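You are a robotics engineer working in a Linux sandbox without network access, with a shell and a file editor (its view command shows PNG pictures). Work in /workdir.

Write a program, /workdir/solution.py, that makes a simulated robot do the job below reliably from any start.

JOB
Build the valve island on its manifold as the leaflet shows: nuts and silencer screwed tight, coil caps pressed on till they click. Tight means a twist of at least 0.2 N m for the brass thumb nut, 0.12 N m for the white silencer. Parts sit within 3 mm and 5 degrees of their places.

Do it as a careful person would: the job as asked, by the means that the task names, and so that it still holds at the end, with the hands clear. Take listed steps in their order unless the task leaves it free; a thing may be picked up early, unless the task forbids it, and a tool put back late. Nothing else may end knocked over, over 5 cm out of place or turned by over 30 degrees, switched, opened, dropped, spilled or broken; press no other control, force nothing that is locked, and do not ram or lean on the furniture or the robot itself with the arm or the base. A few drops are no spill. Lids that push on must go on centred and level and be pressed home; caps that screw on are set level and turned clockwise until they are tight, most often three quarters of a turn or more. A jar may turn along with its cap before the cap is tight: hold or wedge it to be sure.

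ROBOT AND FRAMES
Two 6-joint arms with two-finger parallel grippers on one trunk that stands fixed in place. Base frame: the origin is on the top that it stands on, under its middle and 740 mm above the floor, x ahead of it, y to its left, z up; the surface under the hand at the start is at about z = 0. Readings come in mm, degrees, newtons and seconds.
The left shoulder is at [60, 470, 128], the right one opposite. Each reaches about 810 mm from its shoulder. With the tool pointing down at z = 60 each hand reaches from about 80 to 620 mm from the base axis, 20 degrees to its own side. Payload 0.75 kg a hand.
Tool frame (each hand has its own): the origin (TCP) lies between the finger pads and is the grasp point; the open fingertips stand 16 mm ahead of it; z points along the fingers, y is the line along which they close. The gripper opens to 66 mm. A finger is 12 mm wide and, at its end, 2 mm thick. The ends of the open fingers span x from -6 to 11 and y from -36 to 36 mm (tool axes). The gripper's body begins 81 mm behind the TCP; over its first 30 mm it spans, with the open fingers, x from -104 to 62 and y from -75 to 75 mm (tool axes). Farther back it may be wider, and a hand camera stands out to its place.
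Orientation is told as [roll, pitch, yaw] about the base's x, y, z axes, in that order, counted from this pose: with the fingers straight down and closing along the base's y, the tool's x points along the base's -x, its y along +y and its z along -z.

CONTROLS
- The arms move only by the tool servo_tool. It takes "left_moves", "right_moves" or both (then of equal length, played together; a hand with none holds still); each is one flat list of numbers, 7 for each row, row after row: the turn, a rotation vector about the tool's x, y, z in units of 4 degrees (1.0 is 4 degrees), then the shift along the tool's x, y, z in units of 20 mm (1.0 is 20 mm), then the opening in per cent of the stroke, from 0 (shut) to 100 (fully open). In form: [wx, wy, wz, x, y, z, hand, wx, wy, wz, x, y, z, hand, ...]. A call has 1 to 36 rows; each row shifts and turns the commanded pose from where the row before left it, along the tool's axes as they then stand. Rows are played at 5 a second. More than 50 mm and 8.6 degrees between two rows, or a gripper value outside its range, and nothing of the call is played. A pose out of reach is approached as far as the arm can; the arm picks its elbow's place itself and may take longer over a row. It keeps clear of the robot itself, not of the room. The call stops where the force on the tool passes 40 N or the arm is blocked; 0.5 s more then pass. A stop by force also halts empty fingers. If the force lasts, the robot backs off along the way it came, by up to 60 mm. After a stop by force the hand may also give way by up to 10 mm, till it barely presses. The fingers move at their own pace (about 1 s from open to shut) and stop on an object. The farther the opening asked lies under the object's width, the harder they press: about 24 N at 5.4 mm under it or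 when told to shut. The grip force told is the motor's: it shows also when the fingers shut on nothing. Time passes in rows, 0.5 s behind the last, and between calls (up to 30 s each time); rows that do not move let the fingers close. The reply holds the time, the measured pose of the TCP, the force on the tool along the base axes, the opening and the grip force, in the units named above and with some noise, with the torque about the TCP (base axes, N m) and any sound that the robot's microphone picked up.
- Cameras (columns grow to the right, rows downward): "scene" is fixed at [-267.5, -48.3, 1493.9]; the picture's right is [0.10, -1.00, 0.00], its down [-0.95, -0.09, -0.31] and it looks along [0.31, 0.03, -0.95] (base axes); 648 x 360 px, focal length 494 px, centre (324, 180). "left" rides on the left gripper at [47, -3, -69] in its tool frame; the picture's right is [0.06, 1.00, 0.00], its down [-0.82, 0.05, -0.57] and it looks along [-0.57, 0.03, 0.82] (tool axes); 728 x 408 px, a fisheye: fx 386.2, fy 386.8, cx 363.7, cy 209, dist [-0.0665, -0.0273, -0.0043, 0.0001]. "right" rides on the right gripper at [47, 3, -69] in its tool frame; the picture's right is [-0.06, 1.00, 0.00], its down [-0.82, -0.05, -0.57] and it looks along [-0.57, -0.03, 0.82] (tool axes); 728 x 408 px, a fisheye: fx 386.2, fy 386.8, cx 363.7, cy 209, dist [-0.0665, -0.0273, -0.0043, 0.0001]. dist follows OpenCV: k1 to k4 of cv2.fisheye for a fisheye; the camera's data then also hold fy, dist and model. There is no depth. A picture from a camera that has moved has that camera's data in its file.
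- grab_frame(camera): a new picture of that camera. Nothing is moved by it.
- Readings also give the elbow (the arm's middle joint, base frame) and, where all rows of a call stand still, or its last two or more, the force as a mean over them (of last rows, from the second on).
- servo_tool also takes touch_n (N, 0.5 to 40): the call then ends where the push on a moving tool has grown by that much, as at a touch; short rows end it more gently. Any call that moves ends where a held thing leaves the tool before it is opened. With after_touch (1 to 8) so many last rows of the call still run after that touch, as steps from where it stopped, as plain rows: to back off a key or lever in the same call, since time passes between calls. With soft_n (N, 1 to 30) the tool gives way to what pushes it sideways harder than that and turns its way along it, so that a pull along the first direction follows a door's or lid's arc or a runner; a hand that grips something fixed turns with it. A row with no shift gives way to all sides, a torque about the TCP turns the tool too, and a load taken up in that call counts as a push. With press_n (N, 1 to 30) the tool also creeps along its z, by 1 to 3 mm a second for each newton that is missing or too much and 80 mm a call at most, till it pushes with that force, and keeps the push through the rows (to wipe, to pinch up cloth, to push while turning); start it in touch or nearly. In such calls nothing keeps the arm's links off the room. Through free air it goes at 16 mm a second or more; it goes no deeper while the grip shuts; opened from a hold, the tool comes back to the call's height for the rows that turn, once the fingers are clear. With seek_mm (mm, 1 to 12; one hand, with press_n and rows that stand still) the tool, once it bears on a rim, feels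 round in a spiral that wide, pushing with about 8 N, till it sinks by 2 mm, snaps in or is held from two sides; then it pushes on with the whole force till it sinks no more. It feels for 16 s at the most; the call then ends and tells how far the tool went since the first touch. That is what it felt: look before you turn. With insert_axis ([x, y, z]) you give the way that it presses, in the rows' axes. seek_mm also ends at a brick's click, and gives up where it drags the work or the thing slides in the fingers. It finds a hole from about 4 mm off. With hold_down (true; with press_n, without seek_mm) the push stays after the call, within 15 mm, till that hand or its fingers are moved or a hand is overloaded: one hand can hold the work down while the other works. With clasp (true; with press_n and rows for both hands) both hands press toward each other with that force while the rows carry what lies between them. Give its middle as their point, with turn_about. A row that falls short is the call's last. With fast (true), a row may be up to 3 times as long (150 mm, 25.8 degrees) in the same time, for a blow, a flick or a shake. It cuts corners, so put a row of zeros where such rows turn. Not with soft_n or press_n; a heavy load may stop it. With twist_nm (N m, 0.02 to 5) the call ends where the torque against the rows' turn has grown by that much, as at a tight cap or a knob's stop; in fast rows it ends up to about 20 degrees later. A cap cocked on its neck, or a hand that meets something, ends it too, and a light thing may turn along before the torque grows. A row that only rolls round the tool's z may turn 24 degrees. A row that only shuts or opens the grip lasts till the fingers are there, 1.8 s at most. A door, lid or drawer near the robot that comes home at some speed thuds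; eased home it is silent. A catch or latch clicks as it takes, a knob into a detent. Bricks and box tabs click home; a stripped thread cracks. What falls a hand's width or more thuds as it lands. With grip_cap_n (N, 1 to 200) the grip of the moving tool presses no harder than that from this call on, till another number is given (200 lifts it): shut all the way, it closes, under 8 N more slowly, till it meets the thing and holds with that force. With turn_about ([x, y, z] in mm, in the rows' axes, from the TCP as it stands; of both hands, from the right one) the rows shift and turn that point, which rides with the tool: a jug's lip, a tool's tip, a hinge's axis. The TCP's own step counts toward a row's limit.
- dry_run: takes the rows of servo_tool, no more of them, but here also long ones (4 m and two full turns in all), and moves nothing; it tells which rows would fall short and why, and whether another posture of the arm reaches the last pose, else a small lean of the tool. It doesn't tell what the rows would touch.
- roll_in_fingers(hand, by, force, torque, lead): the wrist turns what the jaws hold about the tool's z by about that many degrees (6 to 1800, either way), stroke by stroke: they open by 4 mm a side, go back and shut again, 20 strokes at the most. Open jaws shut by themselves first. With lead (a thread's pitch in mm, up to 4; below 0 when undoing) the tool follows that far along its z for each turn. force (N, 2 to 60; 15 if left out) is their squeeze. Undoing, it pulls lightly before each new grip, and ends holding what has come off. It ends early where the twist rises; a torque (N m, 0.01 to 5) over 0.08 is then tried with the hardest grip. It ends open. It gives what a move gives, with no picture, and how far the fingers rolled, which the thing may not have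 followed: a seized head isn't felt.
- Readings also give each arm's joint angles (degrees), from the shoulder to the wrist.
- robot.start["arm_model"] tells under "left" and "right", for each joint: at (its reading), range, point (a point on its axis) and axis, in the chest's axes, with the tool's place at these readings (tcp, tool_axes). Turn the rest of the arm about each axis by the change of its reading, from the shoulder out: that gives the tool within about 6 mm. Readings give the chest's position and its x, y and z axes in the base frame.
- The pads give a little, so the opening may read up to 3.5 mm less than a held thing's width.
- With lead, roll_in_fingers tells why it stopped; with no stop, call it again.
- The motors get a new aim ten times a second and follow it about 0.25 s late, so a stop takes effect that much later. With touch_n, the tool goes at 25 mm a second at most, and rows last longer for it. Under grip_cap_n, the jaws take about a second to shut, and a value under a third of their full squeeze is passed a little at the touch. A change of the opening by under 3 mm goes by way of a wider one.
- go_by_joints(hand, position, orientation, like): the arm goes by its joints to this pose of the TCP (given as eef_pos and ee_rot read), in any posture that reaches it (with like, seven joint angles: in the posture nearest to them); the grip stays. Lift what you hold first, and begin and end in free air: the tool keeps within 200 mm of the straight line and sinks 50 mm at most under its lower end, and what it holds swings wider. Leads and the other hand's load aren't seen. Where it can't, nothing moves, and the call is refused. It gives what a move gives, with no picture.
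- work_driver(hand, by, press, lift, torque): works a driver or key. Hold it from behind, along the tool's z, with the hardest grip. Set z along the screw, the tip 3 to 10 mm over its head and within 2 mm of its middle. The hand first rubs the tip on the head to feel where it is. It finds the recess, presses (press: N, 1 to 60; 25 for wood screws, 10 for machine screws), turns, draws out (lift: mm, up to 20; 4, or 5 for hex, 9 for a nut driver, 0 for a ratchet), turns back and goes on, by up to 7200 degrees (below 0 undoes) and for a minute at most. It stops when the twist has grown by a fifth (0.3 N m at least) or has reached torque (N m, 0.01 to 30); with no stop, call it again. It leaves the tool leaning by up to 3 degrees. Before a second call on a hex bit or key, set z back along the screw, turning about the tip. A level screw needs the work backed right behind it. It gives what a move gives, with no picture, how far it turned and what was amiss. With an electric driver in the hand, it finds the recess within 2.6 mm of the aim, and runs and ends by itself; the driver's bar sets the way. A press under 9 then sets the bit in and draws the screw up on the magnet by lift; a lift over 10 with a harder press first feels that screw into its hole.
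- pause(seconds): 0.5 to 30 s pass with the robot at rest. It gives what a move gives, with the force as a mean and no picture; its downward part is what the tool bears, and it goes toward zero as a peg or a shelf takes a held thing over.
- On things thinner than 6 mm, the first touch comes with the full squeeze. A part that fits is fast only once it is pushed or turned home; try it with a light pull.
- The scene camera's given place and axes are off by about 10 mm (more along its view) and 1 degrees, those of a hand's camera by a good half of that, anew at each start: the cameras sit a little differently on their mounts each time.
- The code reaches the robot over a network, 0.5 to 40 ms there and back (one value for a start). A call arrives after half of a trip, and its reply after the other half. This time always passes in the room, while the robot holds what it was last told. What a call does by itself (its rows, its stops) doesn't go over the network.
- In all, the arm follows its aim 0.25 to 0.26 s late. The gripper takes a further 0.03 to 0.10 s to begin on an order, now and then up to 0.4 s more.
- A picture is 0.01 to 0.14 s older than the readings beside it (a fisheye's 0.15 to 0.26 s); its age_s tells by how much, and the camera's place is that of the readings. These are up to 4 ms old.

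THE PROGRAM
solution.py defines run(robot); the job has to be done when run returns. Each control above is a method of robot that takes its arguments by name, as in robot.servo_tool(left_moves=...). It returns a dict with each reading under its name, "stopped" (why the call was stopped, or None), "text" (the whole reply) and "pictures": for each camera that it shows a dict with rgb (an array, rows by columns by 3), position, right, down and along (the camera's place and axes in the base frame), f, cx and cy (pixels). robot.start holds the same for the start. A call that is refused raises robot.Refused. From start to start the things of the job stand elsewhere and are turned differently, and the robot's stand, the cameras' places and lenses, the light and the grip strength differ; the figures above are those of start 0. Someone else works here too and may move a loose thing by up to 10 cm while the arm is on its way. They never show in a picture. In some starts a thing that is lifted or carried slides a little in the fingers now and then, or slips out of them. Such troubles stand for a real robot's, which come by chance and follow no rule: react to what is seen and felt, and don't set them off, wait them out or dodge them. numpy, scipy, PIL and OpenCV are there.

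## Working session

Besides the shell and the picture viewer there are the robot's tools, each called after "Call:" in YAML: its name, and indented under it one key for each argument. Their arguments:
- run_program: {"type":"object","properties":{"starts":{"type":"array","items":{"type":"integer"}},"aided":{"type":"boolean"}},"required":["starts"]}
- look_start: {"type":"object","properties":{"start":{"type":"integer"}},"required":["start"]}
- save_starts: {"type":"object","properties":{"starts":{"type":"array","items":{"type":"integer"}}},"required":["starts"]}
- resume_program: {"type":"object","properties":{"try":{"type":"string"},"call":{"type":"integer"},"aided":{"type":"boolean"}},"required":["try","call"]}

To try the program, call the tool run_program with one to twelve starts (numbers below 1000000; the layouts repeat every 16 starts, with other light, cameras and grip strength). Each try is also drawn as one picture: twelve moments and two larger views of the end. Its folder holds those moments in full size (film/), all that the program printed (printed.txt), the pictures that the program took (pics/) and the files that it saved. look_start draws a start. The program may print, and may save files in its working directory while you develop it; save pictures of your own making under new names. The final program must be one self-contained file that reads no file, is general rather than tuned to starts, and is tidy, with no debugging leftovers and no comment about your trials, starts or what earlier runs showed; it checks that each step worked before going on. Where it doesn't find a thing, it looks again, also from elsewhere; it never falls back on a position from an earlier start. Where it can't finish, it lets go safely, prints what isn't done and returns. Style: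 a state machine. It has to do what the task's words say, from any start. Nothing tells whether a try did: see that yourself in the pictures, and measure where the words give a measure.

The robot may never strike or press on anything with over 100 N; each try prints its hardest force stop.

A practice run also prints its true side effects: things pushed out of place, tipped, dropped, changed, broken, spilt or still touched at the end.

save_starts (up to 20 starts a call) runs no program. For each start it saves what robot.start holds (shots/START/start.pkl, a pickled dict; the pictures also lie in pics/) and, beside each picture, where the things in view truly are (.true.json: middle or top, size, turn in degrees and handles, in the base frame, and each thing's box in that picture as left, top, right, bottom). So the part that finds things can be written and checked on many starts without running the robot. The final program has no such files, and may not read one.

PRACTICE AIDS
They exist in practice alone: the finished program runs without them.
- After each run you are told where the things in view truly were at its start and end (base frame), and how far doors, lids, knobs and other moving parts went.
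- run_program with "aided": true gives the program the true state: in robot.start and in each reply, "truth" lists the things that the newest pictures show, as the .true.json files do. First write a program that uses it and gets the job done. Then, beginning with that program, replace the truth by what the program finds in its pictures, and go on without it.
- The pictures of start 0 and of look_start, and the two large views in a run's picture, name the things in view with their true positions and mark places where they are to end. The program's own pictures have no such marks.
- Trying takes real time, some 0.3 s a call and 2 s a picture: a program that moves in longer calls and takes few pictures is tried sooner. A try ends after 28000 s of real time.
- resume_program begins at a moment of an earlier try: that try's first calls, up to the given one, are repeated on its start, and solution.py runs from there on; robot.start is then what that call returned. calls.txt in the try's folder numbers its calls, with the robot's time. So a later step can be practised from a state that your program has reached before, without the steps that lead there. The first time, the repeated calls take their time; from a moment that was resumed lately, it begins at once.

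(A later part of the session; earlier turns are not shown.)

```bash
cd /workdir && ls && wc -l src/*.py && python3 st.py 021 230
```

```text
__pycache__
build.py
cam0.py
collect6.py
dev.py
devtail.py
ed.py
exp1.py
fake.py
fit0.py
lib0.py
logs.py
off.py
old
pics
runs
shots
show.py
solution.py
src
src_014
src_017
src_020
st.py
start0
t1.py
t10.py
t11.py
t12.py
t13.py
t14.py
t15.py
t16.py
t17.py
t18.py
t19.py
t2.py
t20.py
t21.py
t22.py
t23.py
t3.py
t4.py
t5.py
t6.py
t7.py
t8.py
t9.py
tq.sh
tr.sh
up.py
v
x_dry.py
x_mix.py
  142 src/a_geometry.py
  324 src/b_shapes.py
  357 src/c_vision.py
  187 src/d_arm.py
  206 src/e_plan.py
  532 src/f_job.py
 1748 total
021_start1Traceback (most recent call last):
  File "/workdir/st.py", line 9, in <module>
    for l in open(d+'/trace.txt'):
             ~~~~^^^^^^^^^^^^^^^^
FileNotFoundError: [Errno 2] No such file or directory: '/workdir/runs/021_start1/trace.txt'
```

```bash
cd /workdir && cat src/a_geometry.py src/b_shapes.py
```

```text
"""Builds the valve island of the leaflet with two arms and their hand cameras.

Lengths are in mm, angles in radians unless a name says degrees, poses are 4 x 4 matrices. The joint
readings are some degrees off, so each arm is first calibrated on the manifold; "world" poses are poses in
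the frame that both arms then share. A state machine fetches, fits, fastens and checks one part after another.
"""
import functools
import itertools
from contextlib import suppress
from dataclasses import dataclass, field

import cv2
import numpy as np
from scipy.optimize import least_squares
from scipy.spatial.transform import Rotation

cv2.setNumThreads(1)
DEG = np.pi / 180


# ------------------------------------------------------------------------------------------------ geometry

def shift(x=0.0, y=0.0, z=0.0):
    pose = np.eye(4)
    pose[:3, 3] = x, y, z
    return pose


def turn(axis, angle):
    """The turn about the x (0), y (1) or z (2) axis."""
    pose, i, j = np.eye(4), (axis + 1) % 3, (axis + 2) % 3
    pose[i, i] = pose[j, j] = np.cos(angle)
    pose[j, i], pose[i, j] = np.sin(angle), -np.sin(angle)
    return pose


def from_vector(vector):
    """The pose with this rotation vector (first three numbers) and position (last three)."""
    pose = shift(*vector[3:])
    pose[:3, :3] = cv2.Rodrigues(np.array(vector[:3], float))[0]
    return pose


def to_vector(pose):
    return np.r_[Rotation.from_matrix(pose[:3, :3]).as_rotvec(), pose[:3, 3]]


def inverse(pose):
    back = np.eye(4)
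    back[:3, :3] = pose[:3, :3].T
    back[:3, 3] = -back[:3, :3] @ pose[:3, 3]
    return back


def apply(pose, points):
    return np.asarray(points, float) @ pose[:3, :3].T + pose[:3, 3]


def heading(pose):
    return np.arctan2(pose[1, 0], pose[0, 0])


def tilt(pose):
    return np.arccos(np.clip(pose[2, 2], -1, 1))


def level(pose):
    return shift(*pose[:3, 3]) @ turn(2, heading(pose))


def apart(a, b):
    """The level distance between two poses."""
    return np.hypot(*(a[:2, 3] - b[:2, 3]))


def straight_way(start, end, step):
    """The poses after start up to end, at most step mm and step degrees apart."""
    move = to_vector(inverse(start) @ end)
    count = 1 + int(max(np.linalg.norm(move[:3]) / DEG, np.linalg.norm(move[3:])) / step)
    return [start @ from_vector(move * k / count) for k in range(1, count + 1)]


def spread(turns_deg, shifts):
    """Six standard deviations for a pose, from one or three for its turns and for its shifts."""
    return np.r_[np.broadcast_to(turns_deg, 3) * DEG, np.broadcast_to(shifts, 3)]


def grid(*axes):
    """All triples from three lists of numbers."""
    return np.stack(np.meshgrid(*axes, indexing="ij"), -1).reshape(-1, 3)


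def steps(limit, step):
    return np.arange(-(limit // step), limit // step + 1) * step


DOWN = turn(1, np.pi)


def tool_pose(position, yaw=0.0, pitch=0.0):
    """Fingers down; the camera looks along yaw, and a pitch leans the fingertips toward its side."""
    return shift(*position) @ turn(2, yaw) @ turn(1, pitch) @ DOWN


# ---------------------------------------------------------------------------------------------- kinematics

SHOULDERS = {"left": np.array([60.0, 470.0, 128.0]), "right": np.array([60.0, -470.0, 128.0])}
UPPER_ARM, ELBOW_BEND, FOREARM, HAND = 305.86, 11.227 * DEG, 300.0, 199.7
JOINT_RANGE = np.array([[-170, -95, 24, -100, 10, -168], [170, 66, 172, 100, 122, 168]]) * DEG


def forward(side, q):
    """The tool's pose at these joint angles."""
    elbow = shift(*SHOULDERS[side]) @ turn(2, q[0]) @ turn(1, q[1] + ELBOW_BEND) @ shift(z=UPPER_ARM)
    wrist = elbow @ turn(1, q[2] - ELBOW_BEND - np.pi / 2) @ shift(x=FOREARM)
    return wrist @ turn(0, q[3]) @ turn(1, q[4]) @ turn(0, q[5]) @ turn(1, np.pi / 2) @ shift(z=HAND)


def joints_for(side, tool):
    """The joint angles for this pose of the tool; the arm is stretched where the pose is too far."""
    wrist = tool[:3, 3] - HAND * tool[:3, 2] - SHOULDERS[side]
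    reach = min(np.linalg.norm(wrist), UPPER_ARM + FOREARM - 1e-6)
    at_shoulder = np.arccos((UPPER_ARM ** 2 + reach ** 2 - FOREARM ** 2) / (2 * UPPER_ARM * reach))
    at_elbow = np.arccos((UPPER_ARM ** 2 + FOREARM ** 2 - reach ** 2) / (2 * UPPER_ARM * FOREARM))
    waist = np.arctan2(wrist[1], wrist[0])
    shoulder = np.arctan2(np.hypot(*wrist[:2]), wrist[2]) - at_shoulder - ELBOW_BEND
    elbow = np.pi - at_elbow + ELBOW_BEND
    rest = turn(1, np.pi / 2 - shoulder - elbow) @ turn(2, -waist) @ tool @ turn(1, -np.pi / 2)
    return np.array([waist, shoulder, elbow, np.arctan2(rest[1, 0], -rest[2, 0]),
                     np.arccos(np.clip(rest[0, 0], -1, 1)), np.arctan2(rest[0, 1], rest[0, 2])])


def tool_reading(reply, side):
    pose = shift(*reply[side + "_eef_pos"])
    pose[:3, :3] = Rotation.from_euler("xyz", reply[side + "_ee_rot"], degrees=True).as_matrix()
    return pose @ DOWN


def camera_reading(data):
    pose = shift(*data["position"])
    pose[:3, :3] = Rotation.from_matrix(np.c_[data["right"], data["down"], data["along"]]).as_matrix()
    return pose
from a_geometry import *


# -------------------------------------------------------------------------------------------------- shapes

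# How the colour changes from inside a thing to outside it.
TONES = {"any": (0, 0, 0), "dark": (0.58, 0.58, 0.58), "light": (-0.58, -0.58, -0.58), "green": (1, -1, 0),
         "yellow": (-0.5, -0.5, 1), "brass": (-1, 0, 1)}
UP = np.array([0.0, 0.0, 1.0])


class Shape:
    """Boxes and upright posts, with points along the edges that a camera may see of them.

    Each edge point has six vectors: its place, the edge's direction, the normals of the two faces that meet
    there, the way out of the thing and the tone.
    """

    def __init__(self, step=1.0):
        """Straight edges get a point every step, round ones every mm."""
        self.step, self.boxes, self.posts, self.edges = step, [], [], np.zeros((0, 6, 3))

    def members(self, pose):
        """The (shape, pose) pairs that may hide this one's edges."""
        return [(self, pose)] if self.boxes or self.posts else []

    def line(self, start, end, face, other, out, tone):
        start, end = np.array(start, float), np.array(end, float)
        count = max(2, round(np.linalg.norm(end - start) / self.step))
        places = start + np.outer((np.arange(count) + 0.5) / count, end - start)
        rows = np.broadcast_arrays(places, (end - start) / np.linalg.norm(end - start), face, other, out, TONES[tone])
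        self.edges = np.r_[self.edges, np.stack(rows, 1)]
        return self

    def rim(self, x, y, z, radius, tone, facing=1, wall=0):
        """A level circle; without a wall it is the mouth of a hole."""
        count = max(12, round(2 * np.pi * radius))
        angles = np.arange(count) * 2 * np.pi / count
        out = np.c_[np.cos(angles), np.sin(angles), 0 * angles]
        rows = np.broadcast_arrays(out * radius + (x, y, z), np.cross(UP, out), facing * UP, wall * out,
                                   out + wall * facing * UP, TONES[tone])
        self.edges = np.r_[self.edges, np.stack(rows, 1)]
        return self

    def box(self, xs, ys, zs, tone=None):
        ends, axes = np.array([xs, ys, zs], float).T, np.eye(3)
        self.boxes.append(ends)
        for a, i, j in itertools.product(range(3), (0, 1), (0, 1)) if tone else ():
            b, c = (a + 1) % 3, (a + 2) % 3
            corners = ends.copy()
            corners[:, b], corners[:, c] = ends[i, b], ends[j, c]
            face, other = (2 * i - 1) * axes[b], (2 * j - 1) * axes[c]
            self.line(*corners, face, other, face + other, tone)
        return self

    def post(self, x, y, zs, radius, tone=None, rims=(True, True)):
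        self.posts.append((np.array([x, y], float), zs, radius, tone))
        for z, facing, wanted in zip(zs, (-1, 1), rims):
            if tone and wanted:
                self.rim(x, y, z, radius, tone, facing, wall=1)
        return self

    def edges_from(self, eye):
        """Place, direction, way out and tone of the edge points that face this eye."""
        place, along, face, other, out, tone = self.edges.transpose(1, 0, 2)
        first, second = ((eye - place) * face).sum(1) > 0, ((eye - place) * other).sum(1) > 0
        rows = [np.stack([place, along, out, tone * (first != second)[:, None]], 1)[first | second]]
        for centre, zs, radius, tone in self.posts:
            way = eye[:2] - centre
            if tone and np.hypot(*way) > 1.3 * radius:
                heights = np.arange(zs[0] + self.step / 2, zs[1], self.step)
                for sign in (-1, 1):
                    angle = np.arctan2(way[1], way[0]) + sign * np.arccos(radius / np.hypot(*way))
                    out = np.array([np.cos(angle), np.sin(angle), 0])
                    places = np.r_[centre, 0] + radius * out + np.outer(heights, UP)
                    rows.append(np.stack(np.broadcast_arrays(places, UP, out, TONES[tone]), 1))
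        return np.concatenate(rows)

    def solids(self):
        """The boxes' low and high corners; the posts' middles, feet, tops and radii."""
        boxes = np.reshape(self.boxes, (-1, 2, 3))
        posts = np.reshape([(*centre, *zs, radius) for centre, zs, radius, _ in self.posts], (-1, 5))
        return boxes[:, 0], boxes[:, 1], posts[:, :2], *posts[:, 2:].T

    def bounds(self):
        """The middle and half the size of a box round the solids."""
        lows, highs, middles, feet, tops, radii = self.solids
        corners = np.r_[lows, highs, np.c_[middles - radii[:, None], feet], np.c_[middles + radii[:, None], tops]]
        return (corners.min(0) + corners.max(0)) / 2, np.ptp(corners, axis=0) / 2

    def hides(self, eye, points, grow):
        """Which points lie behind or inside the solids, seen from the eye."""
        lows, highs, middles, feet, tops, radii = self.solids
        rays = points - eye + 1e-9
        a, b = (lows - grow - eye) / rays[:, None], (highs + grow - eye) / rays[:, None]
        square, starts = (rays[:, :2] ** 2).sum(1, keepdims=True), eye[:2] - middles
        nearest = -rays[:, :2] @ starts.T / square
        half = np.sqrt(np.maximum(nearest ** 2 - ((starts ** 2).sum(1) - (radii + grow) ** 2) / square, 0))
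        c, d = (feet - grow - eye[2]) / rays[:, 2:], (tops + grow - eye[2]) / rays[:, 2:]
        enter = np.hstack([np.minimum(a, b).max(2), np.maximum(nearest - half, np.minimum(c, d))])
        leave = np.hstack([np.maximum(a, b).min(2), np.minimum(nearest + half, np.maximum(c, d))])
        return ((leave > enter) & (enter < 1) & (leave > 0)).any(1)

    def distance(self, points):
        """How far each point is from the solids; below zero inside them."""
        lows, highs, middles, feet, tops, radii = self.solids
        points = points[:, None]
        beside = np.linalg.norm(points[..., :2] - middles, axis=2) - radii
        above = np.maximum(feet - points[..., 2], points[..., 2] - tops)
        beyond = np.hstack([np.maximum(lows - points, points - highs), np.dstack([beside, above, beside - 1e3])])
        return (np.linalg.norm(np.maximum(beyond, 0), axis=2) + np.minimum(beyond.max(2), 0)).min(1)


class Group:
    """Several (shape, pose) pairs that are looked for as one."""

    def __init__(self, things):
        self.things = things

    def members(self, pose):
        return [(shape, pose @ own) for shape, own in self.things]

    def edges_from(self, eye):
        parts = [(shape.edges_from(apply(inverse(pose), eye)), pose) for shape, pose in self.things]
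        return np.concatenate([np.hstack([apply(pose, rows[:, :1]), rows[:, 1:3] @ pose[:3, :3].T, rows[:, 3:]])
                               for rows, pose in parts])


# The world's origin is on the table under the manifold's middle, with x toward its back and y to the left.
DECK = 32.0
STATIONS = (72.0, 24.0, -24.0, -72.0)
STUD_X, STUD_Y, STUD_SHOULDER, STUD_TOP = -22.0, 120.0, DECK + 26.3, DECK + 50.0
EXHAUST = (27.0, -120.0)
DOWEL_TOP = DECK + 10.7
PLATE_HEIGHT, VALVE_HEIGHT, TUBE_X, TUBE_TOP, COIL_HEIGHT, BAR_HEIGHT = 4.0, 23.0, 17.0, 63.0, 30.0, 8.0


def manifold_shape():
    shape = Shape(4).box((-44.9, 44.9), (-144.8, 144.8), (0, DECK), "dark").rim(*EXHAUST, DECK, 6.5, "dark")
    shape.box((-60, -45), (-90, 90), (8, 24)).box((-15, 15), (-170, 170), (0, 7))
    for y in STATIONS:
        for x in (-14, 0, 14):
            shape.rim(x, y, DECK + 0.3, 3.27, "dark")
        for x in (-28, 28):
            shape.post(x, y, (DECK, DOWEL_TOP), 2.5)
    for y in (-STUD_Y, STUD_Y):
        shape.post(STUD_X, y, (DECK, STUD_SHOULDER), 6.9, "any", rims=(False, True))
        shape.post(STUD_X, y, (STUD_SHOULDER, STUD_TOP), 2.9, "any", rims=(False, False))
    return shape


def plate_shape():
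    shape = Shape().box((-34.85, 34.85), (-12.9, 12.9), (0.5, PLATE_HEIGHT - 0.5), "green")
    for x, radius in ((-28, 3.17), (-14, 4.1), (0, 4.1), (14, 4.1), (28, 3.17)):
        shape.rim(x, 0, PLATE_HEIGHT - 0.5, radius, "any")
    return shape


def valve_shape():
    shape = Shape().box((-34.75, 34.75), (-12.8, 12.8), (0, VALVE_HEIGHT), "any")
    shape.box((32.2, 34.75), (-12.8, 12.8), (VALVE_HEIGHT, 26), "any")
    shape.post(TUBE_X, 0, (VALVE_HEIGHT, TUBE_TOP - 2), 4.47, "any", rims=(True, False))
    return shape.rim(TUBE_X, 0, TUBE_TOP - 0.6, 3.6, "any")


def coil_shape():
    shape = Shape().box((-13.87, 13.87), (-12.87, 12.87), (0, COIL_HEIGHT), "any").rim(0, 0, COIL_HEIGHT, 5.2, "any")
    shape.box((-17.9, -13.87), (-8.8, 8.8), (8.3, 25.9), "any")
    for y in (-5, 5):
        shape.box((-24.9, -17.9), (y - 0.4, y + 0.4), (16.3, 22), "brass")
    return shape


def bar_shape():
    shape = Shape(5).box((-133.9, 133.9), (-7.93, 7.93), (0.2, BAR_HEIGHT - 0.2), "any")
    return shape.rim(-STUD_Y, 0, BAR_HEIGHT, 3.55, "any").rim(STUD_Y, 0, BAR_HEIGHT, 3.55, "any")


def cap_shape():
    return Shape().post(0, 0, (0, 12.2), 9.47, "yellow").post(0, 0, (12.2, 14), 8.05).rim(0, 0, 14, 8.05, "any")


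def nut_shape():
    shape = Shape().post(0, 0, (0, 6.5), 7).post(0, 0, (6.5, 15), 12.55, "brass", rims=(True, False))
    return shape.post(0, 0, (15, 15.8), 11.8).rim(0, 0, 15.8, 12.1, "any").rim(0, 0, 15.8, 3.35, "any")


def silencer_shape():
    shape = Shape().post(0, 0, (0, 10), 6).post(0, 0, (10, 17), 11.4)
    return shape.post(0, 0, (17, 49.6), 11.47, "any").rim(0, 0, 51.1, 9.9, "any")


def leaflet_shape():
    """The board in its own plane: x runs up it from the middle of its foot."""
    shape = Shape(4).box((0, 297), (-211, 211), (-4, 0))
    for start, end, out in (((0, -210), (0, 210), (-1, 0, 0)), ((0, 210), (297, 210), (0, 1, 0)),
                            ((0, -210), (297, -210), (0, -1, 0))):
        shape.line((*start, 0), (*end, 0), UP, 0, out, "light")
    return shape


def robot_shape():
    """The mast, and the room that the robot keeps free round the arms' feet, in its base frame."""
    shape = Shape().post(-10, 0, (0, 45), 50).post(-10, 0, (45, 100), 38).post(-15, 0, (100, 700), 22)
    for x, y, _ in SHOULDERS.values():
        shape.post(x, y, (0, 92), 100).post(x, y, (92, 170), 55)
    return shape


def finger_shape(width):
    """Three sharp edges of each finger, in the tool's frame."""
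    shape = Shape()
    for sign in (-1, 1):
        y = sign * width / 2
        for start, end, out in (((9, y, 16), (-1, y, 16), UP),
                                ((-1.8, y + sign * 0.15, 14), (-15.6, y + sign * 4, -23.5), (-1, 0, 0)),
                                ((9.2, y + sign * 2.7, 14), (14, y + sign * 13.5, -10.5), (1, sign, 0))):
            shape.line(start, end, -UP, 0, out, "dark")
    return shape


def finger_corners(width, sign, z):
    """The corners of a cut through one finger, in the tool's frame."""
    back = 16 - z
    return [(x, sign * (width / 2 + y), z) for x in (-1.2 - 0.37 * back, 9 + 0.2 * back)
            for y in (0.1 * back, 2 + 0.44 * back)]


@functools.lru_cache
def hand_points(width):
    """Points over the fingers, their rail, the two camera cases and the wrist, in the tool's frame."""
    boxes = [((-22, 22), (-77, 77), (-104, -79)), ((22, 60), (-11, 11), (-91, -71)),
             ((-112, -38), (-22, 22), (-138, -90)), ((-38, 38), (-38, 38), (-220, -104))]
    points = [grid(*(np.linspace(low, high, (high - low) // 18 + 2) for low, high in box)) for box in boxes]
    for sign, back in itertools.product((-1, 1), (0, 4, 9, 15, 22, 30, 39, 49, 60, 72)):
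        ys = sign * (width / 2 + np.linspace(0.1 * back, min(2 + 0.44 * back, 28), 2 + back // 25))
        points.append(grid(np.linspace(-1.2 - 0.37 * back, 9 + 0.27 * back, 3 + back // 12), ys, [16 - back]))
    return np.concatenate(points)


def clearance(points, things, limit=20.0):
    """How near the points come to any of these (shape, pose) pairs, up to the limit."""
    for shape, pose in things:
        (middle, half), local = shape.bounds, apply(inverse(pose), points)
        near = local[(np.abs(local - middle) < half + max(limit, 0)).all(1)]
        limit = min(limit, shape.distance(near).min()) if len(near) else limit
    return limit


MANIFOLD, LEAFLET, ROBOT = manifold_shape(), leaflet_shape(), robot_shape()
LEAFLET_LEAN = shift(z=4) @ turn(1, -61 * DEG)
TABLE = np.array([[-415.0, -590.0], [365.0, 590.0]])

# Colours against the table's grey: the ranges of red, green and blue as shares of the greatest, and of that.
COLOURS = {"green": ((0, 0.78), (1, 1), (0, 0.85), (0.25, 9)), "blue": ((0, 0.75), (0, 0.9), (1, 1), (0.3, 9)),
           "yellow": ((0.88, 1), (0.85, 1), (0, 0.62), (0.4, 9)), "brass": ((0.95, 1), (0.6, 1), (0, 0.78), (0.3, 9)),
           "white": ((0.85, 1), (0.85, 1), (0.8, 1), (1.05, 9)), "grey": ((0.85, 1), (0.85, 1), (0.85, 1), (0.62, 9)),
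           "black": ((0.8, 1), (0.8, 1), (0.8, 1), (0, 0.85)), "steel": ((0.93, 1), (0.85, 1), (0.75, 1), (0.2, 1.3))}


@dataclass(eq=False)
class Kind:
    """A kind of part. Its frame is at its foot, with x along its length; the fingers close along its y."""
    name: str
    count: int
    shape: Shape
    colour: str
    length: float
    width: float
    top: float
    ends: int  # How many turns about z leave it alike; 0 if it is round.
    patches: list  # Where its top shows its colour.
    hold: float  # How far over its foot the fingertips take it.
    entry: float  # How far over its seat it first meets what guides it.
    places: tuple = (0,)  # Where along it the fingertips may take it.
    leans: tuple = (0, -15, 15)  # The hand's pitches in degrees with which it can be fitted.
    rest: float = 0.0  # How far over the table it may lie.
    short: float = 0.0  # How far over its seat it may stop before it is let go, screwed or pressed.
    twist: float = 0.0  # The twist in N m that makes it tight.
    squeeze: float = 200.0  # The most that the fingers press while they turn it; they slip before its thread strips.

    def points(self):
        """Points over its solids."""
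        middle, half = self.shape.bounds
        points = middle + grid(*(np.linspace(-size, size, int(size / 3) + 2) for size in half))
        return points[self.shape.distance(points) < 2]


RING = [(np.cos(a), np.sin(a)) for a in np.arange(8) * np.pi / 4]
VALVE_TOP = list(itertools.product(range(-28, 9, 6), (-8, 0, 8)))
PLATE = Kind("seal plate", 4, plate_shape(), "green", 70, 26, PLATE_HEIGHT, 2,
             list(itertools.product(range(-28, 29, 7), (-8.5, 8.5))), hold=-1, entry=11, rest=14, short=3.5)
BLUE_VALVE = Kind("blue valve", 2, valve_shape(), "blue", 70, 26, VALVE_HEIGHT, 1, VALVE_TOP,
                  hold=10, entry=8, places=(0, -6, 8, -14))
SILVER_VALVE = Kind("silver valve", 2, valve_shape(), "grey", 70, 26, VALVE_HEIGHT, 1, VALVE_TOP,
                    hold=10, entry=8, places=(0, -6, 8, -14))
BAR = Kind("clamp bar", 1, bar_shape(), "steel", 268, 16, BAR_HEIGHT, 2, [(x, 0) for x in range(-108, 109, 9)],
           hold=0.5, entry=STUD_TOP - DECK - PLATE_HEIGHT - VALVE_HEIGHT, leans=(-10,), rest=4)
NUT = Kind("brass nut", 2, nut_shape(), "brass", 25, 25, 16, 0, [(8 * x, 8 * y) for x, y in RING],
           hold=5, entry=15, places=(-4,), short=6, twist=0.2)
SILENCER = Kind("silencer", 1, silencer_shape(), "white", 23, 23, 51, 0, [(5 * x, 5 * y) for x, y in RING],
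                hold=35, entry=8, places=(-4,), short=3.5, twist=0.12, squeeze=24)
COIL = Kind("coil", 4, coil_shape(), "black", 28, 26, COIL_HEIGHT, 1, [(9 * x, 9 * y) for x, y in RING],
            hold=13, entry=TUBE_TOP - VALVE_HEIGHT)
CAP = Kind("coil cap", 4, cap_shape(), "yellow", 19, 19, 14, 0, [(0, 0)] + [(3 * x, 3 * y) for x, y in RING],
           hold=3, entry=10, short=3)
KINDS = (PLATE, BLUE_VALVE, CAP, NUT, BAR, COIL, SILENCER, SILVER_VALVE)


def leaflet_steps():
    """The kinds of part and their seats in the world, in the leaflet's order."""
    plate_top = DECK + PLATE_HEIGHT
    valve_top = plate_top + VALVE_HEIGHT
    valves = (BLUE_VALVE, SILVER_VALVE, SILVER_VALVE, BLUE_VALVE)
    return [*((PLATE, shift(0, y, DECK)) for y in STATIONS),
            *((kind, shift(0, y, plate_top)) for kind, y in zip(valves, STATIONS)),
            (BAR, shift(STUD_X, 0, valve_top) @ turn(2, np.pi / 2)),
            *((NUT, shift(STUD_X, y, valve_top + BAR_HEIGHT)) for y in (STUD_Y, -STUD_Y)),
            (SILENCER, shift(*EXHAUST, DECK - 8)),
            *((COIL, shift(TUBE_X, y, valve_top)) for y in STATIONS),
            *((CAP, shift(TUBE_X, y, valve_top + COIL_HEIGHT)) for y in STATIONS)]
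```

```bash
cd /workdir && cat src/c_vision.py
```

```text
from b_shapes import *


# -------------------------------------------------------------------------------------------------- vision

class Picture:
    """A picture of a hand's fisheye camera, with the camera's pose and the pixels that show no finger."""

    def __init__(self, data, pose, mount, width, grey=150.0):
        self.rgb, self.pose, self.grey, self.kept_slopes = data["rgb"], pose, grey, {}
        self.focal, self.centre, self.bend = np.array([data["f"], data["fy"]]), (data["cx"], data["cy"]), data["dist"]
        self.smooth = cv2.GaussianBlur(self.rgb.astype(np.float32), (0, 0), 0.8)
        self.clear = np.zeros(self.rgb.shape[:2], np.uint8)
        cv2.circle(self.clear, tuple(map(int, self.centre)), 352, 1, -1)
        self.clear[:3], self.clear[-3:] = 0, 0
        for sign, z in itertools.product((-1, 1), np.arange(16, -56, -8)) if mount is not None else ():
            corners = finger_corners(width, sign, z) + finger_corners(width, sign, z - 8)
            outline = cv2.convexHull(self.project(apply(pose @ inverse(mount), corners)).astype(np.int32))
            cv2.fillConvexPoly(self.clear, outline, 0)
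            cv2.polylines(self.clear, [outline], True, 0, 7)

    @property
    def eye(self):
        return self.pose[:3, 3]

    def project(self, points):
        local = (points - self.eye) @ self.pose[:3, :3]
        radius = np.hypot(local[..., 0], local[..., 1]) + 1e-9
        angle = np.minimum(np.arctan2(radius, local[..., 2]), 1.3)
        square, k = angle * angle, self.bend
        scale = angle * (1 + square * (k[0] + square * (k[1] + square * (k[2] + square * k[3])))) / radius
        return local[..., :2] * scale[..., None] * self.focal + self.centre

    def shows(self, pixels):
        return read_at(self.clear, pixels, cv2.INTER_NEAREST) > 0

    def colours(self, points):
        """The colours at these places against the table's grey, and which of the places are in view."""
        pixels = self.project(points)
        return (read_at(self.smooth, pixels) / self.grey).astype(np.float32), self.shows(pixels)

    def slopes(self, blur):
        """How the blurred colours change across and down the picture."""
        if blur not in self.kept_slopes:
            soft = cv2.GaussianBlur(self.smooth, (0, 0), blur)
            self.kept_slopes = {blur: [cv2.Sobel(soft, -1, *way) / 8 * self.clear[..., None] for way in ((1, 0), (0, 1))]}
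        return self.kept_slopes[blur]

    def hidden(self, points, things, grow):
        """Which points lie behind any of these (shape, pose) pairs."""
        behind = np.zeros(len(points), bool)
        if len(points) and things:
            middle = points.mean(0)
            sight, size = middle - self.eye, np.linalg.norm(points - middle, axis=1).max() + grow
            for shape, pose in things:
                centre, half = shape.bounds
                way = apply(pose, centre) - self.eye
                if np.linalg.norm(way - sight * min(1, way @ sight / (sight @ sight))) < np.linalg.norm(half) + size:
                    back = inverse(pose)
                    behind |= shape.hides(apply(back, self.eye), apply(back, points), grow)
        return behind

    def edge_rows(self, shape, pose, others=(), every=1):
        """The shape's edge points that are in view, in its own frame."""
        rows = shape.edges_from(apply(inverse(pose), self.eye))[::every]
        rows = rows[self.shows(self.project(apply(pose, rows[:, 0])))]
        places = apply(pose, rows[:, 0])
        return rows[~(self.hidden(places, shape.members(pose), -0.25) | self.hidden(places, others, 0.3))]

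    def trace(self, rows, pose):
        """The places of these edge points, their pixels, their outward normals in the picture and their tones."""
        places = apply(pose, rows[:, :1] + 0.1 * rows[:, :3] * [[0], [1], [1]])
        pixels, along, out = self.project(places).transpose(1, 0, 2)
        normals = (along - pixels)[:, ::-1] * (1, -1)
        normals /= np.linalg.norm(normals, axis=1, keepdims=True) + 1e-12
        normals[(normals * (out - pixels)).sum(1) < 0] *= -1
        return places[:, 0], pixels, normals, rows[:, 3]

    def edges(self, shape, pose, others=(), every=1):
        return self.trace(self.edge_rows(shape, pose, others, every), pose)

    def nearest_edges(self, pixels, normals, tones, reach):
        """How far along each normal the likeliest edge of that tone lies, and how sharp it is (0 to 1)."""
        steps = np.arange(-reach - 1.5, reach + 1.6, 0.5)
        colours = read_at(self.smooth, pixels[:, None] + normals[:, None] * steps[:, None], cv2.INTER_CUBIC)
        rise = toned(colours[:, 2:] - colours[:, :-2], tones[:, None])
        before, at, after, steps = rise[:, :-2], rise[:, 1:-1], rise[:, 2:], steps[2:-2]
        sharp = np.where((at > before) & (at >= after) & (at > 1.5), at / (np.abs(at) + 8), 0)
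        best = np.arange(len(at)), (sharp * np.exp(-(steps / reach) ** 2)).argmax(1)
        bend = np.minimum(before[best] - 2 * at[best] + after[best], -1e-6)
        return np.where(sharp[best] > 0, steps[best[1]] + 0.25 * (before - after)[best] / bend, 0), sharp[best]


def read_at(image, pixels, mode=cv2.INTER_LINEAR):
    if pixels.size == 0:
        return np.zeros(pixels.shape[:-1] + image.shape[2:], image.dtype)
    grid = pixels.astype(np.float32).reshape(-1, pixels.shape[-2], 2)
    return cv2.remap(image, grid, None, mode).reshape(pixels.shape[:-1] + image.shape[2:])


def toned(change, tones, plain=1.0):
    """A colour change measured along the tone, or its size where there is no tone."""
    return np.where(tones.any(-1), (change * tones).sum(-1), plain * np.linalg.norm(change, axis=-1))


@dataclass
class Fit:
    """A pose, what the edges say of it (an information matrix in its own axes) and the share of them found."""
    pose: np.ndarray
    information: np.ndarray
    support: float
    points: int


def fit(views, pose, doubt, others=(), reaches=(6, 4, 3, 2, 2), about=None):
    """Moves the pose till the shapes' edges lie on those of the pictures; views are (picture, shape) pairs.

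    doubt holds the standard deviations of the pose's departure from about (by default, where it starts).
    """
    about, prior = pose if about is None else about, np.diag(1 / doubt ** 2)
    for count, reach in enumerate(reaches):
        if count % 3 == 0:
            in_view = [(picture, picture.edge_rows(shape, pose, others)) for picture, shape in views]
        rows = []
        for picture, edge_rows in in_view:
            places, pixels, normals, tones = picture.trace(edge_rows, pose)
            pulls = ((picture.project(places + 0.01 * pose[:3, :3].T[:, None]) - pixels) * normals).sum(2).T / 0.01
            if len(places):
                rows.append(np.c_[np.cross(apply(inverse(pose), places), pulls), pulls,
                                  np.stack(picture.nearest_edges(pixels, normals, tones, reach), 1)])
        if not rows:
            return Fit(pose, np.zeros((6, 6)), 0.0, 0)
        rows = np.concatenate(rows)
        slopes, gaps, sharp = rows[:, :6], rows[:, 6], rows[:, 7]
        departure, step = to_vector(inverse(about) @ pose), np.zeros(6)
        for scale in np.maximum(reach / np.arange(2, 6), 0.5):
            weights = sharp / (1 + ((gaps - slopes @ step) / scale) ** 2) ** 2 / (2 * scale) ** 2
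            information = slopes.T @ (slopes * weights[:, None])
            step = np.linalg.solve(information + prior, slopes.T @ (weights * gaps) - prior @ departure)
        pose = pose @ from_vector(step)
    found = (np.abs(gaps - slopes @ step) < 1) * np.minimum(2 * sharp, 1)
    return Fit(pose, information, found.mean(), len(found))


def scan(views, poses, offsets, blur, others=(), every=2):
    """For each pose, the offset that lays the shapes best on the pictures' edges: (score, pose), best first."""
    results = []
    for pose in poses:
        total, count = np.zeros(len(offsets)), 1
        for picture, shape in views:
            across, down = picture.slopes(blur)
            places, _, normals, tones = picture.edges(shape, pose, others, every)
            pixels = picture.project(places + offsets[:, None])
            rise = toned(read_at(across, pixels) * normals[:, :1] + read_at(down, pixels) * normals[:, 1:], tones, 0.5)
            total, count = total + (rise / (np.abs(rise) + 2)).sum(1), count + len(places)
        results.append((total.max() / count, shift(*offsets[total.argmax()]) @ pose))
    return sorted(results, key=lambda result: -result[0])


def adjoint(pose):
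    """Carries a small turn and shift from the pose's axes into those that it is given in."""
    matrix = np.kron(np.eye(2), pose[:3, :3])
    matrix[3:, :3] = np.cross(pose[:3, 3], pose[:3, :3].T).T
    return matrix


def find_manifold(picture):
    """Searches the middle of the table, in a picture whose pose is only roughly known."""
    views = [(picture, MANIFOLD)]
    starts = scan(views, [shift(x=320) @ turn(2, yaw * DEG) for yaw in steps(24, 3)],
                  grid(steps(140, 5), steps(140, 5), [0]), blur=2.5, every=5)
    return max((fit(views, pose, spread(5, 30), reaches=(14, 12, 10, 8, 6, 4, 3, 2, 2)) for _, pose in starts[:3]),
               key=lambda found: found.support)


def find_leaflet(pictures):
    """The pose of the board, which leans back behind the manifold, and how well it matches (0 to 1)."""
    views = [(picture, LEAFLET) for picture in pictures]
    poses = [shift(x=150) @ turn(2, yaw * DEG) @ LEAFLET_LEAN for yaw in steps(12, 1.5)]
    score, pose = scan(views, poses, grid(steps(60, 3), steps(120, 6), [0]), blur=3, every=4)[0]
    return pose, score


def has_colour(colours, name):
    most = colours.max(-1, keepdims=True)
    values, (low, high) = np.concatenate([colours / (most + 1e-9), most], -1), np.transpose(COLOURS[name])
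    return ((values >= low - 1e-4) & (values <= high + 1e-4)).all(-1)


def outline_scores(picture, kind, points, scale):
    """How well the outline and colour of the kind's top show round each point of a square grid, and at what yaw."""
    colours, seen = picture.colours(points)
    coloured = has_colour(colours, kind.colour) & seen
    layers = np.dstack([np.log(colours + 0.05), coloured]).astype(np.float32)
    layers[~seen, :3] = np.nan
    long, wide, middle = kind.length / scale, kind.width / scale, (len(points) - 1) / 2
    best, best_yaw = np.zeros((2, *seen.shape), np.float32)
    span = 1 if not kind.ends else 90 if kind.length < 1.2 * kind.width else 180
    for yaw in np.arange(0, span, min(12, 900 / kind.length)) if coloured.sum() > 0.3 * long * wide else ():
        rotate = cv2.getRotationMatrix2D((middle, middle), -yaw, 1)
        turned = cv2.warpAffine(layers, rotate, seen.shape)
        score = cv2.blur(turned[..., 3], (round(0.7 * wide), round(0.8 * long)))
        for way, half, size in ((0, long / 2, (round(0.7 * wide), 1)), (1, wide / 2, (1, round(0.8 * long)))):
            change = cv2.transform(cv2.absdiff(np.roll(turned, 1, way), np.roll(turned, -1, way)), np.c_[1.0, 1, 1, 0])
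            cv2.patchNaNs(change, 0)
            side = cv2.blur(change / (change + 0.3), size)
            ends = np.roll(side, round(half), way) * np.roll(side, -round(half), way)
            score *= np.sqrt(np.maximum(ends, 0))
        score = cv2.warpAffine(score, rotate, seen.shape, flags=cv2.WARP_INVERSE_MAP + cv2.INTER_LINEAR)
        best_yaw[score > best] = yaw * DEG
        best = np.maximum(best, score)
    return best, best_yaw, seen


def spot(pictures, kind, others, near=None):
    """Poses where the pictures agree that such a part may stand, best first; near a place, if one is given."""
    scale, radius = 3.0 if kind.length > 50 else 2.0, 370 if near is None else 200
    size = np.r_[np.ptp(TABLE, axis=0) / scale + 1].astype(int)
    total, views, best, best_yaw = np.zeros((4, *size), np.float32)
    axis = steps(radius, scale)
    for picture in pictures:
        middle = np.round(((picture.eye if near is None else near)[:2] - TABLE[0]) / scale).astype(int)
        x, y = TABLE[0] + scale * middle
        points = grid(x + axis, y + axis, [kind.top + kind.rest]).reshape(len(axis), len(axis), 3)
        score, yaw, seen = outline_scores(picture, kind, points, scale)
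        coarse = points[::5, ::5]
        free = ~picture.hidden(coarse.reshape(-1, 3), others, -4).reshape(coarse.shape[:2])
        seen &= cv2.resize(free.astype(np.uint8), seen.shape, interpolation=cv2.INTER_NEAREST) > 0
        weight = cv2.erode(seen.astype(np.float32), np.ones((round(20 / scale),) * 2))
        weight *= (np.hypot(*np.meshgrid(axis, axis)) < radius) / np.linalg.norm(points - picture.eye, axis=2) ** 3
        onto_table = np.c_[np.eye(2), middle[::-1] - len(axis) // 2]
        score, yaw, weight = (cv2.warpAffine(layer, onto_table, size[::-1], flags=cv2.INTER_NEAREST)
                              for layer in (score, yaw, weight))
        total += weight * cv2.GaussianBlur(cv2.dilate(score, np.ones((3, 3))), (3, 3), 0)
        views += weight
        best_yaw = np.where(weight * score ** 3 > best, yaw, best_yaw)
        best = np.maximum(best, weight * score ** 3)
    score = total / (views + 0.2 / 400 ** 3)
    peaks = np.argwhere((score > 0.12) & (score == cv2.dilate(score, np.ones((9, 9)))))
    found = [(score[i, j], shift(*TABLE[0] + (scale * i, scale * j), kind.rest) @ turn(2, best_yaw[i, j])) for i, j in peaks]
    return sorted(found, key=lambda result: -result[0])


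def spot_bar(pictures, others):
    """Poses where a dark ridge of the bar's size crosses the table, best first."""
    axis = steps(660, 3)
    points = grid(axis, axis, [BAR_HEIGHT]).reshape(len(axis), len(axis), 3)
    on_table = ((points[..., :2] > TABLE[0]) & (points[..., :2] < TABLE[1])).all(2)
    shade, nearest = np.full(on_table.shape, np.nan, np.float32), np.full(on_table.shape, 550.0)
    for picture in pictures:
        colours, seen = picture.colours(points)
        distance = np.linalg.norm(points - picture.eye, axis=2)
        seen &= on_table & (distance < nearest)
        seen[seen] = ~picture.hidden(points[seen], others, 3)
        shade[seen], nearest[seen] = np.log(colours[seen].mean(1) + 0.05), distance[seen]
    found, middle = [], (len(axis) - 1) / 2
    for yaw in np.arange(0, 180, 1.5):
        turned = cv2.warpAffine(shade, cv2.getRotationMatrix2D((middle, middle), -yaw, 1), shade.shape)
        beside, inside = ([np.roll(turned, way * cells, 1) for way in (-1, 1)] for cells in (5, 1))
        ridge = np.minimum(*beside) - np.maximum(*inside)
        score = cv2.blur(np.nan_to_num(ridge / (np.abs(ridge) + 0.1)), (3, round(BAR.length / 3)))
        i, j = np.unravel_index(score.argmax(), score.shape)
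        found.append((score[i, j], turn(2, yaw * DEG) @ shift(axis[i], axis[j], BAR.rest)))
    return sorted(found, key=lambda result: -result[0])


def coloured_share(picture, kind, pose, others=()):
    """The share of the part's top, where that is in view, that has the kind's colour."""
    points = apply(pose, [(x, y, kind.top + 0.5) for x, y in kind.patches])
    colours, seen = picture.colours(points)
    seen &= ~picture.hidden(points, [(kind.shape, pose), *others], 0)
    return has_colour(colours[seen], kind.colour).sum() / max(seen.sum(), 0.4 * len(points))


def examine(pictures, kind, pose, others, slack=6.0):
    """Fits a loose part that stands within slack of this pose. Its support counts its colour too."""
    views = [(picture, kind.shape) for picture in pictures]
    if kind is BAR:
        poses = [pose @ turn(2, yaw * DEG) @ turn(1, pitch * DEG) for yaw in steps(3, 1) for pitch in steps(2.5, 2.5)]
        offsets = grid(steps(3 * slack, 3), steps(slack + 4, 1.25), steps(4, 4))
        starts = [start @ shift(z=4) @ turn(0, roll * DEG) @ shift(z=-4) for roll in (0, -28, 28)
                  for _, start in scan(views, poses, offsets @ level(pose)[:3, :3].T, 1.2, others, every=3)[:2]]
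    else:
        swing = min((slack + 4) / kind.length, 0.4) if kind.ends else 0
        poses = [pose @ turn(2, yaw) for yaw in steps(swing, 0.08)]
        starts = [scan(views, poses, grid(steps(slack, 1.2), steps(slack, 1.2), [0]), 1.5, others, every=3)[0][1], pose]
    doubt = spread((3, 2, 3) if kind is BAR else (0.4, 0.4, 5), (5, 5, 6 if kind.rest else 2))
    found = max((fit(views, start, doubt, others, reaches=(5, 3, 2, 2)) for start in starts),
                key=lambda each: each.support - 0.12 * tilt(each.pose))
    share = max((coloured_share(picture, kind, found.pose, others) for picture in pictures), default=0)
    found.support *= min(1.0, share / 0.7)
    return found


def identify(pictures, kind, pose, others):
    """Examines the part each way round that the outline of its top allows, and takes the likeliest."""
    count = 4 if kind is COIL else 2 if kind.ends == 1 else 1
    fits = [examine(pictures, kind, pose @ turn(2, 2 * np.pi * k / count), others) for k in range(count)]
    return max(fits, key=lambda each: (each.support - 0.4) * each.points)


class Calibration:
    """Where an arm's tool and camera truly are in the world, given its joint readings."""

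    DOUBT = np.r_[np.array([30, 0.5, 0.5, 4, 4, 4]) * DEG, 1000, 1000, 15]
    WOBBLE = spread(0.12, 0.35)

    def __init__(self, side, told_mount):
        self.side, self.told_mount, self.seen_mount = side, told_mount, told_mount
        self.sightings, self.grey = [], 150.0
        self.adopt(np.zeros(15))

    def adopt(self, values):
        """The values: the base's yaw, five joint offsets, the base's place, the camera's move on its mount."""
        self.values, self.offsets = values, np.r_[0, values[1:6]]
        self.base = shift(*values[6:9]) @ turn(2, values[0])
        self.mount = from_vector(values[9:]) @ self.seen_mount

    def tool(self, q):
        return self.base @ forward(self.side, q + self.offsets)

    def joints(self, tool):
        return joints_for(self.side, inverse(self.base) @ tool) - self.offsets

    def joints_in(self, data):
        return joints_for(self.side, camera_reading(data) @ inverse(self.told_mount))

    def picture(self, data, width):
        return Picture(data, self.tool(self.joints_in(data)) @ self.mount, self.mount, width, self.grey)

    def see_fingers(self, shots):
        """Finds the camera's place on the tool from (picture data, opening) pairs."""
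        views = [(Picture(data, self.told_mount, None, width), finger_shape(width)) for data, width in shots]
        start = scan(views, [np.eye(4)], grid(steps(12, 1), steps(12, 1), steps(24, 2)), blur=2.5, every=4)[0][1]
        found = fit(views, start, spread(0.6, 8), reaches=(10, 8, 6, 4, 3, 2, 2))
        self.seen_mount = inverse(found.pose) @ self.told_mount
        self.adopt(self.values)
        return found.support > 0.6

    def see_manifold(self, data, picture, found):
        """Adds a view in which the manifold was found, and fits the values to all such views."""
        camera = inverse(found.pose) @ picture.pose
        carry = adjoint(inverse(camera))
        covariance = carry @ np.linalg.inv(found.information + np.diag(1 / spread(5, 30) ** 2)) @ carry.T
        weights = np.linalg.inv(np.linalg.cholesky(covariance + np.diag(self.WOBBLE ** 2)))
        if not self.sightings:
            base = inverse(shift(*found.pose[:2, 3]) @ turn(2, heading(found.pose)))
            self.adopt(np.r_[heading(base), np.zeros(5), base[:3, 3], np.zeros(6)])
        self.sightings.append((self.joints_in(data), camera, weights))

        def misfit(values):
            self.adopt(values)
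            gaps = [w @ to_vector(inverse(self.tool(q) @ self.mount) @ seen) for q, seen, w in self.sightings]
            return np.concatenate([*gaps, values[:9] / self.DOUBT, values[9:] / spread(0.3, 0.25)])

        scale = np.r_[[DEG] * 6, [4] * 3, spread(1, 4)]
        self.adopt(least_squares(misfit, self.values, loss="soft_l1", x_scale=scale, ftol=1e-4).x)
```

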